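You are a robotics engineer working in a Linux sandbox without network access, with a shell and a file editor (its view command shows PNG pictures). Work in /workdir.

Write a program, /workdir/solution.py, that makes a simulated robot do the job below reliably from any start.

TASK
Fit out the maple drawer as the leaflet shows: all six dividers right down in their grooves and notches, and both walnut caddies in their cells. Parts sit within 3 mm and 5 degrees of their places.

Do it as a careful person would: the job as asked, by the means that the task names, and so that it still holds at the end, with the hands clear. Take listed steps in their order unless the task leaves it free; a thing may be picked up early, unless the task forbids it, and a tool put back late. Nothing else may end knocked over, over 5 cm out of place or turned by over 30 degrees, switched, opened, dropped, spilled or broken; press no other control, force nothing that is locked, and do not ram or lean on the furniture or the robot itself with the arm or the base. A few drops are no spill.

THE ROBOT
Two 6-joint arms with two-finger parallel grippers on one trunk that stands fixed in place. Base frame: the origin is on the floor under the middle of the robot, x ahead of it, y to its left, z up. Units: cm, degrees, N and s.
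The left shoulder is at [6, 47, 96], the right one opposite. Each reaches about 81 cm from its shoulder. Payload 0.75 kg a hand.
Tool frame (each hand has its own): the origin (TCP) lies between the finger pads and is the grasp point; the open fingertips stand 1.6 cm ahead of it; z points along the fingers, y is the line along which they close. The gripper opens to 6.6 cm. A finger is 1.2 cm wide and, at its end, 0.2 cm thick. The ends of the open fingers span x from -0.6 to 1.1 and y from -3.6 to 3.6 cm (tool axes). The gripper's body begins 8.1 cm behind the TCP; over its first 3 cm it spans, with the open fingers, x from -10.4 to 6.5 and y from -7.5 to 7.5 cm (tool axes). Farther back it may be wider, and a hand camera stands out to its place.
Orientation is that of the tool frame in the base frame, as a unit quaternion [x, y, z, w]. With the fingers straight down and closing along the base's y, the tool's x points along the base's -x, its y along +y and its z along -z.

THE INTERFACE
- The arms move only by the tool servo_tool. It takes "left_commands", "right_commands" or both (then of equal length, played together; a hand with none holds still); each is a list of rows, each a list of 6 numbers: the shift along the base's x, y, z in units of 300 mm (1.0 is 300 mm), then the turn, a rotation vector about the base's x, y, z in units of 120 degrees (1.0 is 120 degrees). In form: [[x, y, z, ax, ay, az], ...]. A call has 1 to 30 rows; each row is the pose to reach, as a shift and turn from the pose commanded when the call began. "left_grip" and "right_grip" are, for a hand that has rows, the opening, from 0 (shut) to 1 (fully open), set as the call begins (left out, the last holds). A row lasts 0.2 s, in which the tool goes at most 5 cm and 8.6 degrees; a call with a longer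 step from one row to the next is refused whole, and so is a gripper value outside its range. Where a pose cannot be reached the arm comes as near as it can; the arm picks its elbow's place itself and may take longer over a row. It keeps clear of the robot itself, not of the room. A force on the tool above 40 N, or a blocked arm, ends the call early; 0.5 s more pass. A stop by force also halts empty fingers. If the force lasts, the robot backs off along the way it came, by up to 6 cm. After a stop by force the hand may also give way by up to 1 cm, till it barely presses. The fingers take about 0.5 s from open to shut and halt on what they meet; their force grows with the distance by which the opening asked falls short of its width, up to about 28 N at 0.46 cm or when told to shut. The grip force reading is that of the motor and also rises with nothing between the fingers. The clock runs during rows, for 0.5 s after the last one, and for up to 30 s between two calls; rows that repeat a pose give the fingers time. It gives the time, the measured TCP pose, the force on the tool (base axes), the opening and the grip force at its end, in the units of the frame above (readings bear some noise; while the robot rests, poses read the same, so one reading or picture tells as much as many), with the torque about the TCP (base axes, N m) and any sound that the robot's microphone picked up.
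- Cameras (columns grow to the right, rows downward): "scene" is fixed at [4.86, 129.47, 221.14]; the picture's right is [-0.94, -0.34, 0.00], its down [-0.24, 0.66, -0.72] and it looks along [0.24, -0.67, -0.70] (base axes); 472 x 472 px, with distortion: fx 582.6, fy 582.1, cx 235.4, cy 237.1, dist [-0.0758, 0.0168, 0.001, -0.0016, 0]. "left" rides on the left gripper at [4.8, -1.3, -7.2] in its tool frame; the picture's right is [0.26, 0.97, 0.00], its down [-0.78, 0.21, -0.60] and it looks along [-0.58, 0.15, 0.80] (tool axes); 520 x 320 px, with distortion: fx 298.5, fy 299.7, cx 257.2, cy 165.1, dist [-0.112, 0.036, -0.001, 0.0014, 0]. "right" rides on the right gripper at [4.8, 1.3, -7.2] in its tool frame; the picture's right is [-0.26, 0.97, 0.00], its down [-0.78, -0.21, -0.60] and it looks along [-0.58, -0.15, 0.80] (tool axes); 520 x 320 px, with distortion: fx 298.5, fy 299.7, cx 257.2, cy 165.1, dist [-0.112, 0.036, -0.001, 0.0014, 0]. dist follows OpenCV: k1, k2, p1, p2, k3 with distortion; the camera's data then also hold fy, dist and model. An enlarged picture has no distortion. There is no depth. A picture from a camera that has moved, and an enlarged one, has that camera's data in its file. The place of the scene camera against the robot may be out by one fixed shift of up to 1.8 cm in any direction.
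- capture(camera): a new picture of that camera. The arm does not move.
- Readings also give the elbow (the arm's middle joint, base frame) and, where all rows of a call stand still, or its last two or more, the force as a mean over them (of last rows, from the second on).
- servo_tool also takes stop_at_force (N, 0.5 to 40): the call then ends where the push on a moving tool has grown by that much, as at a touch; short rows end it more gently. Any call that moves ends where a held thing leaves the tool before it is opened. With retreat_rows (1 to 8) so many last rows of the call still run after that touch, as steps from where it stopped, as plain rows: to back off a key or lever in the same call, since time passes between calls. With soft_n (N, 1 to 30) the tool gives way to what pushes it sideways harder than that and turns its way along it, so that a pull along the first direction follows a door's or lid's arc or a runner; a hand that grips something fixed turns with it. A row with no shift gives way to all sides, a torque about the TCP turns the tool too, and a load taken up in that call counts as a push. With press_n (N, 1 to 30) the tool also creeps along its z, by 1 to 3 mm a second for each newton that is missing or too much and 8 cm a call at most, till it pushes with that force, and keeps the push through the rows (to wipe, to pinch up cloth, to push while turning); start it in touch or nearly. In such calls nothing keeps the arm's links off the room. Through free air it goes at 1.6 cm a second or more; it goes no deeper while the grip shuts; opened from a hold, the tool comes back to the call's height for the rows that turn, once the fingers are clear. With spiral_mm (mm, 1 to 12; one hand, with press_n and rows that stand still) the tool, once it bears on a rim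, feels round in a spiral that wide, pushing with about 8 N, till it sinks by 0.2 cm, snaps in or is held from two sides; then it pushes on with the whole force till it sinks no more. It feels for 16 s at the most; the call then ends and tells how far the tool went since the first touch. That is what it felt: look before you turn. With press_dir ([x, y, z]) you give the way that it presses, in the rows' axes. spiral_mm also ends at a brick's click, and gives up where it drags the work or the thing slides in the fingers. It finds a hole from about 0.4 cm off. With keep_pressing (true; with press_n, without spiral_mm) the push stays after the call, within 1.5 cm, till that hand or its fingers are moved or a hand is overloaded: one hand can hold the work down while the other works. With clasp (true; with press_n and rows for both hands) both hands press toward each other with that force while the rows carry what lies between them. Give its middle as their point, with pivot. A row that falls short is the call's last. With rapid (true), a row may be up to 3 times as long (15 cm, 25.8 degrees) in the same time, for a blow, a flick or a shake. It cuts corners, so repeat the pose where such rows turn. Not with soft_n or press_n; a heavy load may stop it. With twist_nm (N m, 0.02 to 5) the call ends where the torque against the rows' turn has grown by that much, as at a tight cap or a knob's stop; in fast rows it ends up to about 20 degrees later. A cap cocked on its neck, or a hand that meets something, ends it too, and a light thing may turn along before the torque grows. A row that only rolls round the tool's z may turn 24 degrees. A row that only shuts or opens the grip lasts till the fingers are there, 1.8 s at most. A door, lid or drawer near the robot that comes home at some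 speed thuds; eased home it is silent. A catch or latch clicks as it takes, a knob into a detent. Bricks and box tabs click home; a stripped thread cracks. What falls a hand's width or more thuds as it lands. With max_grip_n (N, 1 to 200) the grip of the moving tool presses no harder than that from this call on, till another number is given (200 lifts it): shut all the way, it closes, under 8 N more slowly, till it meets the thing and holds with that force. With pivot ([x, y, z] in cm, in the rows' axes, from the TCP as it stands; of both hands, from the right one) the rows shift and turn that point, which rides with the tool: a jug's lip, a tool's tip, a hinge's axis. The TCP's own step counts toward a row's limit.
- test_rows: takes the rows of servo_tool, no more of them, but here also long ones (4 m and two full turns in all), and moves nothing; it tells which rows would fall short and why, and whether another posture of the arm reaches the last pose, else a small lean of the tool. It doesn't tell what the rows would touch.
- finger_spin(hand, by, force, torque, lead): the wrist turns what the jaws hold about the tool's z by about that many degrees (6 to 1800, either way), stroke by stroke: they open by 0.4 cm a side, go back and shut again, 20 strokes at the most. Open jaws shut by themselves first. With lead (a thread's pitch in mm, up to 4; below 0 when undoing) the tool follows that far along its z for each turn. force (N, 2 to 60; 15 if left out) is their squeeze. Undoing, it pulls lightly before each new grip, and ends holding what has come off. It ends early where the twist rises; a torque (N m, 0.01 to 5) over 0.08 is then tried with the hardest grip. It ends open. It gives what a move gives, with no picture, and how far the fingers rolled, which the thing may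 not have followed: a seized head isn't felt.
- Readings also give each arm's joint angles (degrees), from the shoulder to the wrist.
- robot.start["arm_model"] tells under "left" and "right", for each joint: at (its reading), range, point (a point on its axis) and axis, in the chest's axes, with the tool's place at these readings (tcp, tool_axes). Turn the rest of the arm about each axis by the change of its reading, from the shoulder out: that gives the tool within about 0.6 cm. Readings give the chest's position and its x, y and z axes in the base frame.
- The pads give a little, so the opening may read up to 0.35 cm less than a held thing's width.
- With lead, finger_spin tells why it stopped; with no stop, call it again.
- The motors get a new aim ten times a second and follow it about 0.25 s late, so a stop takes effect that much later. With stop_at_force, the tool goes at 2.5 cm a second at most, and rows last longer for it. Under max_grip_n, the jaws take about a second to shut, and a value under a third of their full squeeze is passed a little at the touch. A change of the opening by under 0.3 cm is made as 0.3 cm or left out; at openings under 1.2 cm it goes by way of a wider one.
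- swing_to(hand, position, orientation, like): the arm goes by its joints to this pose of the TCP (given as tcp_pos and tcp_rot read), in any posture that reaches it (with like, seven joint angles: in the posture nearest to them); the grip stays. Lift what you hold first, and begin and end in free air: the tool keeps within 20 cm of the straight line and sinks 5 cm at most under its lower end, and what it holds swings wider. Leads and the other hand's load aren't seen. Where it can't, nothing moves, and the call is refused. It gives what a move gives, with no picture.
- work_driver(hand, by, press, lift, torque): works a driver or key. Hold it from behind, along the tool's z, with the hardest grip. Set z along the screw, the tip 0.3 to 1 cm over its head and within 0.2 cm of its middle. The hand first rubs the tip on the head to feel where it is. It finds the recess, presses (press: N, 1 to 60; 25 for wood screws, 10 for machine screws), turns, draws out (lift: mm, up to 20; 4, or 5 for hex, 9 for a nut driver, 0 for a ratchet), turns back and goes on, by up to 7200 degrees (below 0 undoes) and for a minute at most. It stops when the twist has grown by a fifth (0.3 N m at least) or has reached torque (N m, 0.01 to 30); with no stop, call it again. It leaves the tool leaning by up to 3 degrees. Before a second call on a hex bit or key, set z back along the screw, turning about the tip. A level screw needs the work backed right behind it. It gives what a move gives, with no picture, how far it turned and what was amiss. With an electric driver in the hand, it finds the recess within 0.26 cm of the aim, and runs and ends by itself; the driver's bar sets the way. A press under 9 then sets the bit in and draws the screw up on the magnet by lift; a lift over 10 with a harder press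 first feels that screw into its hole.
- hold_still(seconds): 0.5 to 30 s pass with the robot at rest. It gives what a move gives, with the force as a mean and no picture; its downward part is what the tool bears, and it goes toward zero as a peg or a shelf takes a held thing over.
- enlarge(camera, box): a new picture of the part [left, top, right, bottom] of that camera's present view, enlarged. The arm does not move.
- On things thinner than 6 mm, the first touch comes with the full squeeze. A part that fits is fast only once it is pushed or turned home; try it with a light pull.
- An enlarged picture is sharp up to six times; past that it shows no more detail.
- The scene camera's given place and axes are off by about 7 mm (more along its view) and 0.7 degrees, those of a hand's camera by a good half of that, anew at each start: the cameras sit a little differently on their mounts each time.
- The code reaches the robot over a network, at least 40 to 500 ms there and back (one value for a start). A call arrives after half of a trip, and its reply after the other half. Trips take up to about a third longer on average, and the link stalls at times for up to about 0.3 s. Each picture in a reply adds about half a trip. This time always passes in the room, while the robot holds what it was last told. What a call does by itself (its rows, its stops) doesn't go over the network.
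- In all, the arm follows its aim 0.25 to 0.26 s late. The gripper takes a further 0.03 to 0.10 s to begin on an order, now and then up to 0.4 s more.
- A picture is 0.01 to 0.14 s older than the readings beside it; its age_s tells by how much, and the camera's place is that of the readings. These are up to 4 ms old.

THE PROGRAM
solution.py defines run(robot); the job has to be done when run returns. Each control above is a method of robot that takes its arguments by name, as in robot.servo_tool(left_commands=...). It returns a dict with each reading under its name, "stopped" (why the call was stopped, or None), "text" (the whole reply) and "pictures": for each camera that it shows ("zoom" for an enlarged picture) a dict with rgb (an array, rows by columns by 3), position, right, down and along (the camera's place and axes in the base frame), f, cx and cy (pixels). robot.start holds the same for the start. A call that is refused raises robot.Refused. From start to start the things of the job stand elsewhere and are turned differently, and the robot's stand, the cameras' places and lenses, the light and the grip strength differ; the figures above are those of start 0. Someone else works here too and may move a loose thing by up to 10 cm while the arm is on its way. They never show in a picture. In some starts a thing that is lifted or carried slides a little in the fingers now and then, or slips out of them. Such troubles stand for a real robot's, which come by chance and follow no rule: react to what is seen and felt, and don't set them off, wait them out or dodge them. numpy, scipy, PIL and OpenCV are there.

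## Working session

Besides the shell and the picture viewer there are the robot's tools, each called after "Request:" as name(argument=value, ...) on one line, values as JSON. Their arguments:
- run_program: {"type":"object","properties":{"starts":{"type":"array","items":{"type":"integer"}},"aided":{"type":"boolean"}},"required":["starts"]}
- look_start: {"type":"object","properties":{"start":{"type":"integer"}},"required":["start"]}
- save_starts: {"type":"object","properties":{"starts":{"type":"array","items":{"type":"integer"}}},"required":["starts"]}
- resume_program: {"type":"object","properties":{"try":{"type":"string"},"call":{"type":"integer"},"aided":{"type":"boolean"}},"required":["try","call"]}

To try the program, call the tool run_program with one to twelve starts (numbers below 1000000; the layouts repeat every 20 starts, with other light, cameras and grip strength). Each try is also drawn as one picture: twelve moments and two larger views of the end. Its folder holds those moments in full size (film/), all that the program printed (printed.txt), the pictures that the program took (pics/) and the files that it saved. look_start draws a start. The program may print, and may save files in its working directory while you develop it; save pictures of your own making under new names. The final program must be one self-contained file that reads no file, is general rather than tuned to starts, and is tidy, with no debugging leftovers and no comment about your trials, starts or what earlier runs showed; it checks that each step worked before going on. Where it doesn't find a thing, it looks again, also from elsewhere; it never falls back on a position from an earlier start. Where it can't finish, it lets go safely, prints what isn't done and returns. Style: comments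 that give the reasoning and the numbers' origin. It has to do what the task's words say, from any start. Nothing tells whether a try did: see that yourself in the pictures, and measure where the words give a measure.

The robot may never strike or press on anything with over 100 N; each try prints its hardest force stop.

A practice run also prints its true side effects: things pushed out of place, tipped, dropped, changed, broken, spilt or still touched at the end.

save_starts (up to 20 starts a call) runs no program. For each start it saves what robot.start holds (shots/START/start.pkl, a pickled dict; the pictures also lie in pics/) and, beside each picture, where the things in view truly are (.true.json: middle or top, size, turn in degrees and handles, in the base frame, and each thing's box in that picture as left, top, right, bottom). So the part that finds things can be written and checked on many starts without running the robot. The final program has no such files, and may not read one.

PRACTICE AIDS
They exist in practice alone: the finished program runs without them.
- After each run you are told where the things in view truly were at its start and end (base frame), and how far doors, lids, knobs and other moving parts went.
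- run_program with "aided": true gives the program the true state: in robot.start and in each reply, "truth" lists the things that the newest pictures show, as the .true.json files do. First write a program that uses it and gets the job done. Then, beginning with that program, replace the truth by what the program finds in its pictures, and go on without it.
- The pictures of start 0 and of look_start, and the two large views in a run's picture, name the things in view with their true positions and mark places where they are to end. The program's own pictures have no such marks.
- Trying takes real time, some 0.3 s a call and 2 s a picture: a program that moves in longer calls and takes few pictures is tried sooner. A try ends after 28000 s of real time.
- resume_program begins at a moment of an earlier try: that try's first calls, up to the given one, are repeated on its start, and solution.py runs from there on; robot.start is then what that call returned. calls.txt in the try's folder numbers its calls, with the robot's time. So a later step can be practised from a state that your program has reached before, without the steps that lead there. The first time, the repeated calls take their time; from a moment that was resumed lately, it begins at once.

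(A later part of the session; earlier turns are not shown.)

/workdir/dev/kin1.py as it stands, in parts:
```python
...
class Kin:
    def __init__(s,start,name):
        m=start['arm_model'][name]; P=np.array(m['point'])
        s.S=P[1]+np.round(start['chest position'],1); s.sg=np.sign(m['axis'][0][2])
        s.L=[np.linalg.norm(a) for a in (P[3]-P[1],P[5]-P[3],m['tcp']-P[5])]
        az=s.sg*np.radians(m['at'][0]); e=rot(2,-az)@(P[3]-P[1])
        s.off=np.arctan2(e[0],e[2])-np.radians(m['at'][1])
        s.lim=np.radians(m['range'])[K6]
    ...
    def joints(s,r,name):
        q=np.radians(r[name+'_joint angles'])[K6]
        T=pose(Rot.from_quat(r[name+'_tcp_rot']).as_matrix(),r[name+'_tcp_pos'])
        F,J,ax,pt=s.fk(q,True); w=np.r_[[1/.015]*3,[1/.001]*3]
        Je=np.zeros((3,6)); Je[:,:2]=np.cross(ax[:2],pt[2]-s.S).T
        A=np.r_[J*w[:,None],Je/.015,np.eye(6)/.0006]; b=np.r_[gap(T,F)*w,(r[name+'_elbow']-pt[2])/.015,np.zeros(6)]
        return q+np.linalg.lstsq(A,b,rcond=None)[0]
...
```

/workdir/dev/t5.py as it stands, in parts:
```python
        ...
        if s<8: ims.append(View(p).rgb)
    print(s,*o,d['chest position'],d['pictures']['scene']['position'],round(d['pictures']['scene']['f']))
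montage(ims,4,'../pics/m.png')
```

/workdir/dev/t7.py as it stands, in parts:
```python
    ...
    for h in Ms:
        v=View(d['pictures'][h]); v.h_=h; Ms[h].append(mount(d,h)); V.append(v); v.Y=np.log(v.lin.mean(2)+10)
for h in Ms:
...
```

```bash
mkdir -p /workdir/src && cd /workdir/src && df -h /workdir | tail -1
cat > p0_head.py <<'E'
"""Fit out the maple drawer: six dividers and two caddies, as the leaflet shows.

The arms' readings are off by several degrees, while a groove takes a divider only
within about 2 mm. So the kit itself serves as a calibration target: one Kalman filter
holds the errors of both arms and all cameras and the pose of every part, and each
picture corrects it by the edges of a model of the kit. One hand carries a part while
the other hand's camera watches it go in.

Units are cm and radians. A pose is a 4 x 4 matrix; a small step of a pose is a
6-vector (shift, rotation vector) in that pose's own axes.
"""
import itertools

import cv2
import numpy as np
from scipy.spatial.transform import Rotation

DEG = np.pi / 180
X, Y, Z = 0, 1, 2


class Trouble(Exception):
    """A step could not be done; the text says why."""


# ---------------------------------------------------------------- poses

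def rot(axis, angle):
    c, s = np.cos(angle), np.sin(angle)
    i, j = (axis + 1) % 3, (axis + 2) % 3
    R = np.eye(3)
    R[i, i] = R[j, j] = c
    R[j, i], R[i, j] = s, -s
    return R


def pose(R=None, p=(0, 0, 0)):
    T = np.eye(4)
    T[:3, 3] = p
    if R is not None:
        T[:3, :3] = R
    return T


def inv(T):
    return pose(T[:3, :3].T, -T[:3, :3].T @ T[:3, 3])


def apply(T, points):
    return np.asarray(points) @ T[:3, :3].T + T[:3, 3]


def raised(T, height):
    return pose(p=(0, 0, height)) @ T


def step(d):
    """The pose that a step leads to."""
    return pose(cv2.Rodrigues(np.array(d[3:], float))[0], d[:3])


def unstep(T):
    return np.r_[T[:3, 3], Rotation.from_matrix(T[:3, :3]).as_rotvec()]


def gap(A, B):
    """Shift and turn from B to A, in the axes in which both are given."""
    return unstep(pose(A[:3, :3] @ B[:3, :3].T, A[:3, 3] - B[:3, 3]))


def skew(p):
    return np.cross(np.eye(3), p)


def adjoint(T):
    """Carries a step in the axes of T over to the axes in which T is given."""
    A = np.zeros((6, 6))
    A[:3, :3] = A[3:, 3:] = T[:3, :3]
    A[:3, 3:] = skew(T[:3, 3]) @ T[:3, :3]
    return A


def spread(shift, degrees):
    """Standard deviations of a step, from one number or three for each half."""
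    return np.r_[np.broadcast_to(shift, 3), np.broadcast_to(degrees, 3) * DEG]


def norm(v):
    return np.linalg.norm(v, axis=-1)


def unit(v):
    return v / (norm(v)[..., None] + 1e-12)


E
cat > p1_model.py <<'E'
# ---------------------------------------------------------------- the kit
# Kit axes: origin under the drawer's middle, x to its back, y to its left. A part's
# origin is under its middle, with x along its length. Sizes are measured on the parts.

TABLE, BOARD = 74.0, 1.2                # the table's height, the board's thickness
RIM, FLOOR, WALL = 6.4, 0.6, 1.2        # the drawer's rim and floor above the board; its walls
HALF_X, HALF_Y = 13.5, 16.5             # the drawer's outside
SLOT, GROOVE, NOTCH = 0.72, 0.4, 2.6    # width of grooves and notches; their depths
THICK, TALL = 0.6, 5.0                  # a divider's section
BACK_RAIL, FRONT_RAIL = 6.1, -4.1       # x of the grooves in the side walls
INNER, OUTER = 5.1, 10.2                # y of the cross and of the short dividers
SHORT_AT = -7.6                         # x of a short divider's middle
CELL = (9.35, 10.35)                    # middle of the back left cell


class Shape:
    """Boxes [x0, x1, y0, y1, z0, z1] with others cut out of them, and the edges of that."""

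    def __init__(self, wood, solid, cut=()):
        self.wood = wood
        every = np.array(list(solid) + list(cut), float).reshape(-1, 3, 2)
        grid = [np.unique(every[:, a].round(4)) for a in range(3)]
        cells = np.meshgrid(*[(g[1:] + g[:-1]) / 2 for g in grid], indexing='ij')
        full = np.zeros(cells[0].shape, bool)
        for k, box in enumerate(every):
            inside = [(c > lo) & (c < hi) for c, (lo, hi) in zip(cells, box)]
            full[np.all(inside, 0)] = k < len(solid)
        self.boxes = np.array([[[g[i] for g, i in zip(grid, corner)] for corner in box]
                               for box in self._merge(full)])
        self.low, self.high = self.boxes[:, 0].min(0), self.boxes[:, 1].max(0)
        self.corners = np.array(list(itertools.product(*zip(self.low, self.high))))
        # Points 1.2 mm apart along the edges, short of the corners, which are eased.
        points, along, edge = [], [], []
        for k, (a, b) in enumerate(self._creases(full, grid)):
            n = max(1, int((norm(b - a) - 0.4) / 0.12))
            points.append((a + b) / 2 + np.outer(np.arange(n) - (n - 1) / 2, unit(b - a)) * 0.12)
            along += [unit(b - a)] * n
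            edge += [k] * n
        self.points, self.along, self.edge = np.concatenate(points), np.array(along), np.array(edge)

    @staticmethod
    def _merge(full):
        """Few large boxes of cells that cover the full ones."""
        left = full.copy()
        while left.any():
            low = np.argwhere(left)[0]
            high = low + 1
            for a in (Z, Y, X):
                grow = np.eye(3, dtype=int)[a]
                while high[a] < full.shape[a] and full[tuple(map(slice, low, high + grow))].all():
                    high = high + grow
            left[tuple(map(slice, low, high))] = False
            yield low, high

    @staticmethod
    def _creases(full, grid):
        """An edge runs where one or three of the four cells round a grid line are full."""
        for a in range(3):
            b, c = (a + 1) % 3, (a + 2) % 3
            F = np.pad(full.transpose(a, b, c), 1).astype(int)
            code = F[:, :-1, :-1] + 2 * F[:, 1:, :-1] + 4 * F[:, :-1, 1:] + 8 * F[:, 1:, 1:]
            code[~np.isin(code, (1, 2, 4, 8, 7, 11, 13, 14))] = 0
            for j, k in np.argwhere(code.any(0)):
                breaks = np.flatnonzero(np.diff(code[:, j, k]))
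                for first, last in zip(breaks, breaks[1:]):
                    if code[last, j, k]:
                        ends = np.zeros((2, 3))
                        ends[:, a], ends[:, b], ends[:, c] = grid[a][[first, last]], grid[b][j], grid[c][k]
                        yield ends


def drawer_shape():
    x, y, h = HALF_X - WALL, HALF_Y - WALL, SLOT / 2
    cut = [[-x, x, -y, y]]
    cut += [[at - h, at + h, -y - GROOVE, y + GROOVE] for at in (BACK_RAIL, FRONT_RAIL)]
    cut += [[-x - GROOVE, x + GROOVE, at - h, at + h] for at in (-INNER, INNER)]
    cut += [[-x - GROOVE, 0, at - h, at + h] for at in (-OUTER, OUTER)]
    return Shape('maple', [[-HALF_X, HALF_X, -HALF_Y, HALF_Y, 0, RIM]], [c + [FLOOR, RIM] for c in cut])


def divider_shape(length, notches, open_upward):
    across, heights = [-THICK / 2, THICK / 2], [TALL - NOTCH, TALL] if open_upward else [0, NOTCH]
    return Shape('cherry', [[-length / 2, length / 2] + across + [0, TALL]],
                 [[at - SLOT / 2, at + SLOT / 2] + across + heights for at in notches])


def caddy_shape():
    return Shape('walnut', [[-4.65, 4.65, -2.8, 2.8, 0, 4.8], [-0.4, 0.4, -2.4, 2.4, 0, 5.6]],
                 [[-4.25, -0.4, -2.4, 2.4, 0.4, 4.8], [0.4, 4.25, -2.4, 2.4, 0.4, 4.8]])


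# The dividers stand along x in racks on the board: kind, y of the rack, x of its blocks.
RACKS = [('two-notch divider', 28.0, 8.5), ('four-notch divider', 22.5, 8.5),
         ('cross divider', -22.5, 8.5), ('cross divider', -28.0, 8.5),
         ('short divider', -33.5, 2.5), ('short divider', -39.0, 2.5)]


def board_shape():
    blocks = [[sx * x - 0.8, sx * x + 0.8] + sorted([y + sy * 0.35, y + sy * 1.15]) + [0, 1.2]
              for _, y, x in RACKS for sx in (-1, 1) for sy in (-1, 1)]
    return Shape('board', [[-16, 16, -44, 44, -BOARD, 0]] + blocks)


SHAPES = {'board': board_shape(),
          'drawer': drawer_shape(),
          'two-notch divider': divider_shape(31.3, (-INNER, INNER), True),
          'four-notch divider': divider_shape(31.3, (-OUTER, -INNER, INNER, OUTER), True),
          'cross divider': divider_shape(25.3, (FRONT_RAIL, BACK_RAIL), False),
          'short divider': divider_shape(10.1, (FRONT_RAIL - SHORT_AT,), False),
          'caddy': caddy_shape()}


E
cat > p2_filter.py <<'E'
# ---------------------------------------------------------------- what is believed

class Belief:
    """One Kalman filter over all frames: x is a correction on trial, P the covariance."""

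    def __init__(self):
        self.frames, self.x, self.P = [], np.zeros(0), np.zeros((0, 0))

    def add(self, frame):
        self.frames.append(frame)
        self.x, self.P = np.pad(self.x, (0, 6)), np.pad(self.P, (0, 6))
        return slice(len(self.x) - 6, len(self.x))

    def solve(self, H, b):
        """The correction that best suits both the belief and the equations H x = b."""
        return self.P @ np.linalg.solve(np.eye(len(b)) + H @ self.P, b)

    def accept(self, H):
        """Keep the correction on trial, which rests on the information H."""
        P = np.linalg.solve(np.eye(len(H)) + self.P @ H, self.P)
        self.P = (P + P.T) / 2
        for frame in self.frames:
            frame.settle()
        self.x[:] = 0


class Frame:
    """An uncertain pose that rides on another frame, or on the robot's base."""

    def __init__(self, belief, parent, local, sigma):
        self.belief, self.slot = belief, belief.add(self)
        self.reset(parent, local, sigma)

    def reset(self, parent, local, sigma):
        self.parent, self.local = parent, local
        self.belief.P[self.slot, :] = self.belief.P[:, self.slot] = 0
        self.loosen(sigma)

    def loosen(self, sigma):
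        self.belief.P[self.slot, self.slot] += np.diag(np.square(sigma))

    def settle(self):
        self.local = self.own_pose()

    def own_pose(self):
        return self.local @ step(self.belief.x[self.slot])

    def own_motion(self):
        return np.eye(6)

    def pose(self):
        return self.parent.pose() @ self.own_pose() if self.parent else self.own_pose()

    def motion(self):
        """How the correction x moves this frame, as a step in the base's axes."""
        J = self.parent.motion() if self.parent else np.zeros((6, len(self.belief.x)))
        J[:, self.slot] += adjoint(self.pose()) @ self.own_motion()
        return J

    def motion_against(self, other):
        """The same as seen from another frame, as a step in this frame's axes."""
        return adjoint(inv(self.pose())) @ (self.motion() - other.motion())

    def doubt_against(self, other):
        A = self.motion_against(other)
        return A @ self.belief.P @ A.T

    def pose_in(self, other):
        return inv(other.pose()) @ self.pose()


class Body(Frame):
    """A thing of the kit."""

    def __init__(self, belief, name, parent, local, sigma):
        super().__init__(belief, parent, local, sigma)
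        self.name, self.shape = name, SHAPES[name]


E
cat > p3_vision.py <<'E'
# ---------------------------------------------------------------- pictures

# How each wood looks on top and on its sides: log brightness against maple, log of red
# over green. Only the direction of the change across an edge is used.
LOOKS = {'maple': [(0.0, 0.17), (-0.35, 0.2)], 'cherry': [(-0.55, 0.55), (-0.9, 0.68)],
         'walnut': [(-1.2, 0.3), (-1.6, 0.35)], 'board': [(-0.35, 0.12), (-0.6, 0.15)]}
BACKGROUND = [(-0.3, 0.15)] * 2


def grown(mask, pixels):
    return cv2.dilate(mask.astype(np.uint8), np.ones((2 * pixels + 1,) * 2, np.uint8)) > 0


class View:
    """A pinhole camera that rides on a frame, with the pixels that the robot hides."""

    def __init__(self, frame, mount, f, centre, size):
        self.frame, self.mount, self.f, self.centre = frame, mount, f, np.array(centre)
        self.size = np.array(size)
        self.hidden = np.zeros(size[::-1], bool)
        self.refresh()

    def refresh(self):
        self.T = self.frame.pose() @ self.mount

    def project(self, points):
        C = apply(inv(self.T), points)
        return C[..., :2] / np.maximum(C[..., 2:], 0.1) * self.f + self.centre, C[..., 2]

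    def rays(self, pixels):
        return np.c_[(pixels - self.centre) / self.f, np.ones(len(pixels))] @ self.T[:3, :3].T

    def outline(self, points):
        """The pixels that the hull of these points covers."""
        mask = np.zeros(self.hidden.shape, np.uint8)
        cv2.fillConvexPoly(mask, cv2.convexHull(self.project(points)[0].round().astype(np.int32)), 1)
        return mask > 0

    def discs(self, balls, extra=0.0):
        """The pixels that balls [x, y, z, radius] cover."""
        mask = np.zeros(self.hidden.shape, np.uint8)
        for pixel, depth, radius in zip(*self.project(balls[:, :3]), balls[:, 3] + extra):
            if depth > radius:
                cv2.circle(mask, tuple(map(int, pixel)), int(1.15 * self.f * radius / depth), 1, -1)
        return mask > 0

    def develop(self, rgb):
        """Take a picture in and sort its pixels by colour. The light differs, so colours
        are taken against the pale wood that fills most of any picture of the table."""
        self.rgb = cv2.GaussianBlur(rgb.astype(np.float32), (0, 0), 0.7)
        log = np.log(self.rgb + 4)
        light, red, yellow = log.mean(2), log[..., 0] - log[..., 1], log[..., 1] - log[..., 2]
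        wood = (light >= np.percentile(light, 55)) & (abs(yellow - 0.3) < 0.2) & (abs(red - 0.13) < 0.15)
        wood |= not wood.any()
        light, red, yellow = (a - np.median(a[wood]) for a in (light, red, yellow))
        self.colours = {
            'cherry': np.clip((red - 0.17) / 0.12, 0, 1) * (yellow > -0.15),
            'walnut': np.clip((red - 0.6 * yellow - 0.03) / 0.08, 0, 1) * (light < -0.55) * (yellow < 0.08)
            * (red < 0.32) * (red > 0)}
        grey = ((light < -0.45) & (red < 0.03) & (yellow < -0.06)).astype(np.uint8)
        self.grey = cv2.morphologyEx(grey, cv2.MORPH_OPEN, np.ones((3, 3), np.uint8)) > 0


def cast(bodies, origin, rays):
    """For each ray the distance (in lengths of the ray), body and normal that it first meets."""
    every = np.arange(len(rays))
    far, which, normal = np.full(len(rays), 1e3), np.full(len(rays), -1), np.zeros((len(rays), 3))
    for k, body in enumerate(bodies):
        T = body.pose()
        local = rays @ T[:3, :3] + 1e-9
        t = (body.shape.boxes[:, :, None] - apply(inv(T), origin)) / local
        entry = t.min(1)
        near = entry.max(2)
        near[(near > t.max(1).min(2)) | (near < 0)] = np.inf
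        box = near.argmin(0)
        hit = near[box, every] < far
        axis = entry[box, every].argmax(1)
        far[hit], which[hit] = near[box, every][hit], k
        normal[hit] = (T[:3, :3].T[axis] * -np.sign(local[every, axis])[:, None])[hit]
    return far, which, normal


class Edges:
    """Points on the edges of the wanted bodies that a view should show, some pixels apart."""

    def __init__(self, view, bodies, wanted, spacing=6):
        view.refresh()
        found = [self._points(view, body, spacing) for body in wanted]
        self.owner = np.repeat(np.arange(len(wanted)), [len(f[0]) for f in found])
        self.pixel, self.depth, self.across, self.slope, self.edge = map(np.concatenate, zip(*found))
        self.edge = self.edge * len(wanted) + self.owner
        self._keep(cast(bodies, view.T[:3, 3], view.rays(self.pixel))[0] > self.depth - 0.06)

    def _keep(self, which):
        for name, values in vars(self).items():
            setattr(self, name, values[which])

    @staticmethod
    def _points(view, body, spacing):
        T, shape = body.pose(), body.shape
        pixel, depth = view.project(apply(T, shape.points))
        inside = (depth > 1.5) & (pixel > 3).all(1) & (pixel < view.size - 4).all(1)
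        advance = np.minimum(norm(np.diff(pixel, axis=0, prepend=pixel[:1])), spacing)
        advance[np.diff(shape.edge, prepend=-1) != 0] = spacing
        keep = np.flatnonzero(inside & (np.diff(np.cumsum(advance) // spacing, prepend=-1) > 0))
        keep = keep[~view.hidden[tuple(pixel[keep].round().astype(int).T[::-1])]]
        points, pixel, depth = shape.points[keep], pixel[keep], depth[keep]
        along = unit(view.project(apply(T, points + 0.01 * shape.along[keep]))[0] - pixel)
        across = along[:, ::-1] * [-1, 1]
        # Pixels that the edge moves across itself for each component of a step of the body.
        inward = -(across * (pixel - view.centre)).sum(1) / view.f
        push = np.c_[across, inward] * (view.f / depth)[:, None] @ view.T[:3, :3].T @ T[:3, :3]
        return pixel, depth, across, np.c_[push, np.cross(points, push)], shape.edge[keep]

    def expect(self, view, bodies):
        """Work out how the look should change across each edge, and drop the flush ones."""
        looks = np.array([LOOKS[body.shape.wood] for body in bodies] + [BACKGROUND])
        sides = []
        for sign in (-1, 1):
            rays = view.rays(self.pixel + 1.3 * sign * self.across)
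            far, which, normal = cast(bodies, view.T[:3, 3], rays)
            sides.append((looks[which, (normal[:, Z] < 0.7) * 1], which, normal, rays * far[:, None]))
        (look0, which0, normal0, hit0), (look1, which1, normal1, hit1) = sides
        parallel = (which0 == which1) & ((normal0 * normal1).sum(1) > 0.9)
        rise = ((hit1 - hit0) * normal0).sum(1)
        self.change = look1 - look0
        self.change[:, 0] += 0.6 * np.sign(rise) * (parallel & (abs(rise) < 0.6))   # grooves are dark
        self._keep(~parallel | (abs(rise) > 0.1))

    def measure(self, view, reach):
        """Offsets and strengths of the three best steps in the picture across each edge."""
        offsets = np.arange(-reach - 2, reach + 2.1, 0.5)
        along = self.across[:, None, None, ::-1] * [1, -1] * np.array([[-2], [0], [2]])
        grid = self.pixel[:, None, None] + self.across[:, None, None] * offsets[:, None, None] + along
        u, v = grid.reshape(len(grid), -1, 2).astype(np.float32).transpose(2, 0, 1)
        colour = cv2.remap(view.rgb, u, v, cv2.INTER_CUBIC, borderMode=cv2.BORDER_REPLICATE)
        colour = colour.reshape(len(grid), -1, 3, 3).mean(2)
        hidden = cv2.remap(view.hidden.astype(np.uint8), u, v, cv2.INTER_NEAREST, borderValue=1)
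        hidden = hidden.reshape(len(grid), -1, 3).any(2)[:, 2:-2]
        rise = colour[:, 2:] - colour[:, :-2]
        ratio = rise / (cv2.blur(colour, (13, 1))[:, 1:-1] + 15)
        seen = np.stack([ratio.mean(2), 2 * (ratio[..., 0] - ratio[..., 1])], 2)
        expected = self.change * [1, 2]
        self.plain = norm(expected) > 0.5       # otherwise the change may go either way
        score = np.where(self.plain[:, None], (seen * unit(expected)[:, None]).sum(2), norm(seen))
        peak = score[:, 1:-1]
        peak = peak * ((peak > score[:, :-2]) & (peak >= score[:, 2:]) & (peak > 0.025) & ~hidden)
        i, j = np.arange(len(grid))[:, None], np.argsort(-peak, 1)[:, :3]
        a, b, c = (norm(rise)[i, j + k] for k in range(3))
        fine = np.clip(0.25 * (a - c) / np.minimum(a - 2 * b + c, -1e-6), -0.75, 0.75)
        return offsets[j + 2] + fine, peak[i, j]

    def precision(self, view):
        """Weight of each point: 0.5 px of noise of its own, and an error that it shares
        with its whole edge, 0.25 px from blur and 0.15 mm from the model."""
        _, edge, count = np.unique(self.edge, return_inverse=True, return_counts=True)
        return 1 / (0.5 ** 2 + count[edge] / 2 * (0.25 ** 2 + (0.015 * view.f / self.depth) ** 2))


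def fit_edges(belief, view, bodies, wanted):
    """Put the correction on trial that lays the model's edges on the picture's. Gives its
    information and, for each body, the share and the number of its plain edge points found."""
    for reach in (10, 5, 2.5):
        edges = Edges(view, bodies, wanted)
        edges.expect(view, bodies)
        if len(edges.owner) < 10:
            return np.zeros_like(belief.P), {body: (0.0, 0) for body in wanted}
        offsets, strengths = edges.measure(view, reach)
        J = np.zeros((len(offsets), len(belief.x)))
        for k, body in enumerate(wanted):
            J[edges.owner == k] = edges.slope[edges.owner == k] @ body.motion_against(view.frame)
        window = np.minimum(reach, 2 + 3 * np.sqrt(abs((J @ belief.P * J).sum(1))))
        offsets, precision = offsets + (J @ belief.x)[:, None], edges.precision(view)
        for narrowing in 0.75 ** np.arange(7):
            width = np.maximum(0.9, 0.75 * window * narrowing)
            miss = (offsets - (J @ belief.x)[:, None]) / width[:, None]
            weights = np.minimum(strengths / 0.12, 1) * np.exp(-0.5 * miss ** 2)
            weights /= weights.sum(1, keepdims=True) + 0.15      # the rest: no edge is the right one
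            trust = J.T * (precision * (0.9 / width))
            H = trust * weights.sum(1) @ J
            belief.x = belief.solve(H, trust @ (weights * offsets).sum(1))
    view.refresh()
    view.edges, view.weights = edges, weights.sum(1)
    found = [weights.sum(1)[edges.plain & (edges.owner == k)] for k in range(len(wanted))]
    return H, {body: (w.sum() / max(len(w), 1), len(w)) for body, w in zip(wanted, found)}


BOX_EDGES = np.array([(i, i | bit) for i in range(8) for bit in (1, 2, 4) if not i & bit])


def covered(view, sums, corners):
    """Sum of a map over the outline of each of many boxes; sums runs along the map's rows."""
    pixel = view.project(corners)[0].astype(np.float32)
    top, bottom = (np.clip(a, 0, view.size[1] - 1) for a in (pixel[..., 1].min(1), pixel[..., 1].max(1)))
    rows = top[:, None] + np.outer(bottom - top, np.arange(0.5, 20, dtype=np.float32) / 20)
    a, b = pixel[:, None, BOX_EDGES[:, 0]], pixel[:, None, BOX_EDGES[:, 1]]
    t = (rows[..., None] - a[..., 1]) / (b[..., 1] - a[..., 1] + 1e-4)
    column, crosses = a[..., 0] + t * (b[..., 0] - a[..., 0]), (t >= 0) & (t <= 1)
    left, right = np.where(crosses, column, 1e4).min(2), np.where(crosses, column, -1).max(2)
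    left, right = (np.clip(c + 0.5, 0, view.size[0]).astype(int) for c in (np.minimum(left, right), right))
    rows = rows.round().astype(int)
    return (sums[rows, right] - sums[rows, left]).mean(1) * (bottom - top)


def search(view, evidence, T, boxes, doubt, tries=2000):
    """The step of the pose T, drawn from the covariance doubt, that lays the boxes riding on
    it on most evidence; and that evidence. The best draws are varied less and less."""
    rng = np.random.default_rng(0)
    sums = np.pad(np.cumsum(evidence, 1), ((0, 0), (1, 0)))
    values, vectors = np.linalg.eigh(doubt)
    root = vectors * np.sqrt(abs(values))
    draws = np.r_[np.zeros((1, 6)), 1.3 * rng.normal(size=(tries, 6))]
    for width in (0.5, 0.3, 0.2, 0.12, 0.07, 0.04, 0.02, 0):
        steps = draws @ root.T
        R = Rotation.from_rotvec(steps[:, 3:]).as_matrix()
        score = sum(covered(view, sums, apply(T, corners @ R.transpose(0, 2, 1) + steps[:, None, :3]))
                    for corners in boxes)
        best = np.argsort(0.002 * abs(score.max()) * (draws ** 2).sum(1) - score)[:25]
        draws = np.r_[draws[best], np.repeat(draws[best], 16, 0) + width * rng.normal(size=(400, 6))]
    return steps[best[0]], score[best[0]]


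E
cat > p4_arm.py <<'E'
# ---------------------------------------------------------------- the arms

JOINTS = [0, 1, 3, 4, 5, 6]             # the readings list a third joint that never moves
DOWN = np.diag([-1.0, 1.0, -1.0])       # fingers down, closing along y
OPEN = 6.6

# Outline of the open +y finger as its camera sees it, in tool axes: upper edge, the tip's
# two corners, lower edge. Triangulated from the two hand cameras.
FINGER = np.array([[1.69, 4.82, -2.0], [0.95, 3.33, 1.6], [-0.03, 3.28, 1.48], [-1.23, 3.6, -2.0]])


def finger_balls(opening):
    """Balls [x, y, z, radius] in tool axes that fill the fingers; they taper as FINGER does."""
    balls = []
    for back in (0.3, 1.0, 1.9, 3.0, 4.4, 6.2, 8.2):
        radius = max(0.3, 0.1 + 0.21 * back)
        for x in (-0.05 - 0.33 * back + radius, 0.95 + 0.2 * back - radius):
            balls += [[x, side * (opening / 2 + radius), 1.6 - back, radius] for side in (-1, 1)]
    return np.array(balls)


# The gripper's body, after the span given for it, and the hand camera.
HAND_BALLS = np.array([[x, y, -11.0, 3.0] for x in (-7.4, -2.0, 3.5) for y in (-4.5, 0, 4.5)]
                      + [[4.8, 0, -8.2, 2.2], [0, 0, -15.0, 4.5], [0, 0, -20.0, 4.5]])


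class Linkage(Frame):
    """An arm's six joints from the shoulder on. What is uncertain is each joint's zero."""

    def __init__(self, belief, parent, model):
        super().__init__(belief, parent, None, np.full(6, 3 * DEG))
        points = np.array(model['point'])
        self.side = np.sign(model['axis'][0][Z])      # the left arm counts three joints backward
        self.lengths = norm(np.diff([points[1], points[3], points[5], model['tcp']], axis=0))
        upper = rot(Z, -self.side * model['at'][0] * DEG) @ (points[3] - points[1])
        self.crank = np.arctan2(upper[X], upper[Z]) - model['at'][1] * DEG     # the elbow is set off
        self.limits = np.array(model['range'])[JOINTS] * DEG
        self.q, self.zeros = np.zeros(6), np.zeros(6)

    def forward(self, q):
        """The tool's pose, and the axis of each joint and a point on it."""
        A = rot(Z, self.side * q[0])
        B = A @ rot(Y, q[1] + q[2] - np.pi / 2)
        C = B @ rot(X, self.side * q[3]) @ rot(Y, q[4])
        elbow = A @ rot(Y, q[1] + self.crank)[:, Z] * self.lengths[0]
        wrist = elbow + B[:, X] * self.lengths[1]
        T = pose(C @ rot(X, self.side * q[5]) @ rot(Y, np.pi / 2), wrist + C[:, X] * self.lengths[2])
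        axes = np.array([self.side * A[:, Z], A[:, Y], A[:, Y], self.side * B[:, X], C[:, Y], self.side * C[:, X]])
        return T, axes, np.array([np.zeros(3), np.zeros(3), elbow, wrist, wrist, wrist])

    def backward(self, T):
        """Joint angles, elbow up, that put the tool at T; None where it is too far."""
        (a, b, c), R = self.lengths, T[:3, :3]
        wrist = T[:3, 3] - R[:, Z] * c
        far = norm(wrist)
        if not 15 < far < a + b:
            return None
        heading = np.arctan2(wrist[Y], wrist[X])
        lean = np.arccos(wrist[Z] / far) - np.arccos((a * a + far * far - b * b) / (2 * a * far))
        bend = np.arccos((far * far - a * a - b * b) / (2 * a * b))
        M = (rot(Z, heading) @ rot(Y, lean + bend - np.pi / 2)).T @ R @ rot(Y, -np.pi / 2)
        return np.array([self.side * heading, lean - self.crank, bend + self.crank,
                         self.side * np.arctan2(M[1, 0], -M[2, 0]), np.arccos(np.clip(M[0, 0], -1, 1)),
                         self.side * np.arctan2(M[0, 1], M[0, 2])])

    def rates(self, q):
        """Shift and turn of the tool, in the shoulder's axes, for each joint's turn."""
        T, axes, points = self.forward(q)
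        return np.c_[np.cross(axes, T[:3, 3] - points), axes].T

    def true_angles(self):
        return self.q + self.zeros + self.belief.x[self.slot]

    def settle(self):
        self.zeros = self.zeros + self.belief.x[self.slot]

    def own_pose(self):
        return self.forward(self.true_angles())[0]

    def own_motion(self):
        return adjoint(pose(self.own_pose()[:3, :3].T)) @ self.rates(self.true_angles())


class Arm:
    """One arm, moved by its joints: rows are the poses of chosen joint angles, so that none
    can be out of reach. Angles q are those that the motors read."""

    WANDER = spread(0.04, 0.06)     # what the calibration leaves unexplained, anew in each posture

    def __init__(self, robot, name, belief):
        self.robot, self.name, self.belief = robot, name, belief
        model, picture = robot.start['arm_model'][name], robot.start['pictures'][name]
        self.shoulder = np.array(model['point'][1]) + np.round(robot.start['chest position'], 1)
        self.base = Frame(belief, None, pose(p=self.shoulder), spread(0.6, (0.6, 0.6, 0.3)))
        self.links = Linkage(belief, self.base, model)
        self.wrist = Frame(belief, self.links, pose(), spread(0.5, 0.4))
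        self.hand = Frame(belief, self.wrist, pose(), self.WANDER)      # carries the camera
        self.tool = Frame(belief, self.hand, pose(), spread((0.04, 0.03, 0.08), 0.3))
        self.held = None
        self.lags = np.zeros((2, 6))
        self.read(robot.start)
        self.mount = inv(pose(p=self.shoulder) @ self.links.forward(self.q)[0]) @ camera_pose(picture)
        self.aim_at(self.q)

    @property
    def q(self):
        return self.links.q

    def read(self, reply):
        """Take in the readings. They are rounded, so tool pose and elbow sharpen the angles."""
        value = lambda key: np.array(reply[f'{self.name}_{key}'], float)
        q = value('joint angles')[JOINTS] * DEG
        T, axes, points = self.links.forward(q)
        told = pose(Rotation.from_quat(value('tcp_rot')).as_matrix(), value('tcp_pos') - self.shoulder)
        elbow_rates = np.cross(axes, points[2] - points).T * (np.arange(6) < 2)
        weights = 1 / np.repeat([0.015, 0.001, 0.015, 0.0006, 0.0006], 3)     # noise of each kind
        A = np.r_[self.links.rates(q), elbow_rates, np.eye(6)] * weights[:, None]
        b = np.r_[gap(told, T), value('elbow') - self.shoulder - points[2], np.zeros(6)] * weights
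        q = q + np.linalg.lstsq(A, b, rcond=None)[0]
        kept = np.exp(-norm(q - self.q) / (40 * DEG))
        self.belief.P[self.hand.slot, :] *= kept
        self.belief.P[:, self.hand.slot] *= kept
        self.hand.loosen(self.WANDER * np.sqrt(1 - kept ** 2))
        self.hand.local = step(kept * unstep(self.hand.local))
        self.links.q, self.opening = q, float(value('opening'))

    # Where things are for given angles, and the other way round.

    def tip(self):
        return self.wrist.local @ self.hand.local @ self.tool.local

    def tool_at(self, q):
        return self.base.local @ self.links.forward(q + self.links.zeros)[0] @ self.tip()

    def angles_for(self, T):
        """Angles that truly put the tool at T. None near a joint's limit, or where elbow or
        wrist are so straight that the robot might take the other way round them."""
        true = self.links.backward(inv(self.base.local) @ T @ inv(self.tip()))
        if true is None:
            return None
        q = true - self.links.zeros
        free = (q > self.links.limits[:, 0] + 5 * DEG) & (q < self.links.limits[:, 1] - 5 * DEG)
        bent = min(q[2], true[2]) - self.links.crank > 18 * DEG and min(q[4], true[4]) > 15 * DEG
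        return q if free.all() and bent else None

    def balls(self, q=None, opening=None):
        """Balls [x, y, z, radius] that fill fingers, hand and arm."""
        q = self.q if q is None else q
        balls = np.r_[finger_balls(self.opening if opening is None else opening), HAND_BALLS]
        balls[:, :3] = apply(self.tool_at(q), balls[:, :3])
        shoulder, elbow, wrist = apply(self.base.local, self.links.forward(q + self.links.zeros)[2][1:4])
        links = np.r_[np.linspace(shoulder, elbow, 6)[2:], np.linspace(elbow, wrist, 8)[1:-1]]
        return np.r_[balls, np.c_[links, np.full(len(links), 4.5)]]

    # Moving.

    def lag(self, q, way):
        """How far the command must lead the angles q, for joints that turn up (+1), down (-1)
        or not at all (0): the sag under the arm's weight, plus the friction, which grows with
        that load. The figures are this type of arm's means; self.lags learns the rest."""
        T, axes, points = self.links.forward(q)
        elbow, wrist = points[2], points[3]
        load = np.zeros(6)      # N m, from the links' masses in kg and the joints that bear them
        for mass, centre, n in ((0.8, 0.7 * elbow, 2), (0.75, (elbow + wrist) / 2, 3),
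                                (0.9, 0.6 * wrist + 0.4 * T[:3, 3], 5)):
            load[:n] += (axes * np.cross(centre - points, [0, 0, -0.0981 * mass])).sum(1)[:n]
        sag = np.array([0, -0.15 - 0.13 * load[1], -0.55, -load[3], 0, 0]) * DEG
        friction = np.array([0.22, 0.15 + 0.08 * load[1], 0.5, 0.2, 0.22, 0.35]) * DEG
        return sag + way * friction + (self.lags[0] * (1 - way) + self.lags[1] * (1 + way)) / 2

    def aim_at(self, q):
        """Command the angles outright. Rows count from the commanded pose, which no reading
        tells, so it is set like this at first and after any stop."""
        self.aim = q + self.lag(q, 0)
        T = self.links.forward(self.aim)[0]
        self.read(self.robot.swing_to(hand=self.name, position=(T[:3, 3] + self.shoulder).tolist(),
                                      orientation=Rotation.from_matrix(T[:3, :3]).as_quat().tolist()))

    def send(self, aims, **options):
        """Play commanded angles as rows; False if the robot stopped early. Twenty rows of
        8 degrees stay under the half turn that a rotation vector can tell."""
        scale = np.repeat([30, 120 * DEG], 3)
        for first in range(0, len(aims), 20):
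            batch, T = aims[first:first + 20], self.links.forward(self.aim)[0]
            rows = [(gap(self.links.forward(aim)[0], T) / scale).tolist() for aim in batch]
            reply = self.robot.servo_tool(**{f'{self.name}_commands': rows}, **options)
            self.aim = batch[-1]
            self.read(reply)
            if reply['stopped']:
                print(f"The {self.name} arm stopped: {reply['stopped']}")
                self.aim_at(self.q)
                return False
        return True

    def travel(self, route):
        """Go through the angles of a route, at up to 4.5 cm and 8 degrees a row."""
        corners = [self.aim] + [q + self.lag(q, 0) for q in route]
        fine = np.concatenate([np.linspace(a, b, 24, endpoint=False) for a, b in zip(corners, corners[1:])]
                              + [corners[-1:]])
        poses = [self.links.forward(aim)[0] for aim in fine]
        steps = np.array([gap(b, a) for a, b in zip(poses, poses[1:])])
        rows = np.r_[0, np.cumsum(np.maximum(norm(steps[:, :3]) / 4.5, norm(steps[:, 3:]) / (7.8 * DEG)) + 1e-9)]
        pace = np.r_[0.3, 0.7, np.ones(int(rows[-1])), 0.6, 0.3, 0.1, 0]      # ease in and out
        marks = np.cumsum(pace) / pace.sum() * rows[-1]
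        return self.send(np.array([np.interp(marks, rows, column) for column in fine.T]).T)

    def follow(self, path, hold=1):
        """Go exactly through close angles, one a row, leading each joint by its lag."""
        before, aims, aim = self.q, [], self.aim
        way, last = np.zeros(6), self.q
        for q in path:
            moves = abs(q - last) > 0.025 * DEG
            way, last = np.where(moves, np.sign(q - last), way), np.where(moves, q, last)
            aim = np.where(way != 0, q + self.lag(q, way), aim)
            aims.append(aim)
        done = self.send(aims + aims[-1:] * hold)
        return done, way, before

    def learn(self, way, before):
        """After a move through free air, the lag that each moved joint was left with."""
        error = self.aim - self.q - self.lag(self.q, way)
        moved = way * (self.q - before) > 0.04 * DEG
        for j in np.flatnonzero(way):
            if moved[j] or way[j] * error[j] > 0:
                self.lags[int(way[j] > 0), j] += error[j] * (0.7 if moved[j] else 1.0)

    def grip(self, opening):
        """Open or shut the fingers, without moving."""
        self.send([self.aim] * 3, **{f'{self.name}_grip': min(opening / OPEN, 1.0)})


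def camera_pose(picture):
    axes = np.array([picture['right'], picture['down'], picture['along']]).T
    return pose(Rotation.from_matrix(axes).as_matrix(), picture['position'])


E
```

```text
/dev/vda        252G  1.6G   80G   2% /
```

```bash
cd /workdir/src; wc -l *.py; cat p0_head.py p1_model.py p2_filter.py p3_vision.py p4_arm.py > /tmp/core.py; cd /tmp; python3 -c "
import core
for k,s in core.SHAPES.items(): print(k,len(s.boxes),len(s.points),s.edge.max())
"; tail -5 /workdir/src/p4_arm.py
```

```text
   95 p0_head.py
  112 p1_model.py
   79 p2_filter.py
  222 p3_vision.py
  236 p4_arm.py
  744 total
board 25 5788 299
drawer 21 5844 143
two-notch divider 4 1304 35
four-notch divider 6 1428 59
cross divider 4 1104 35
short divider 3 536 23
caddy 6 1412 43
def camera_pose(picture):
    axes = np.array([picture['right'], picture['down'], picture['along']]).T
    return pose(Rotation.from_matrix(axes).as_matrix(), picture['position'])
```

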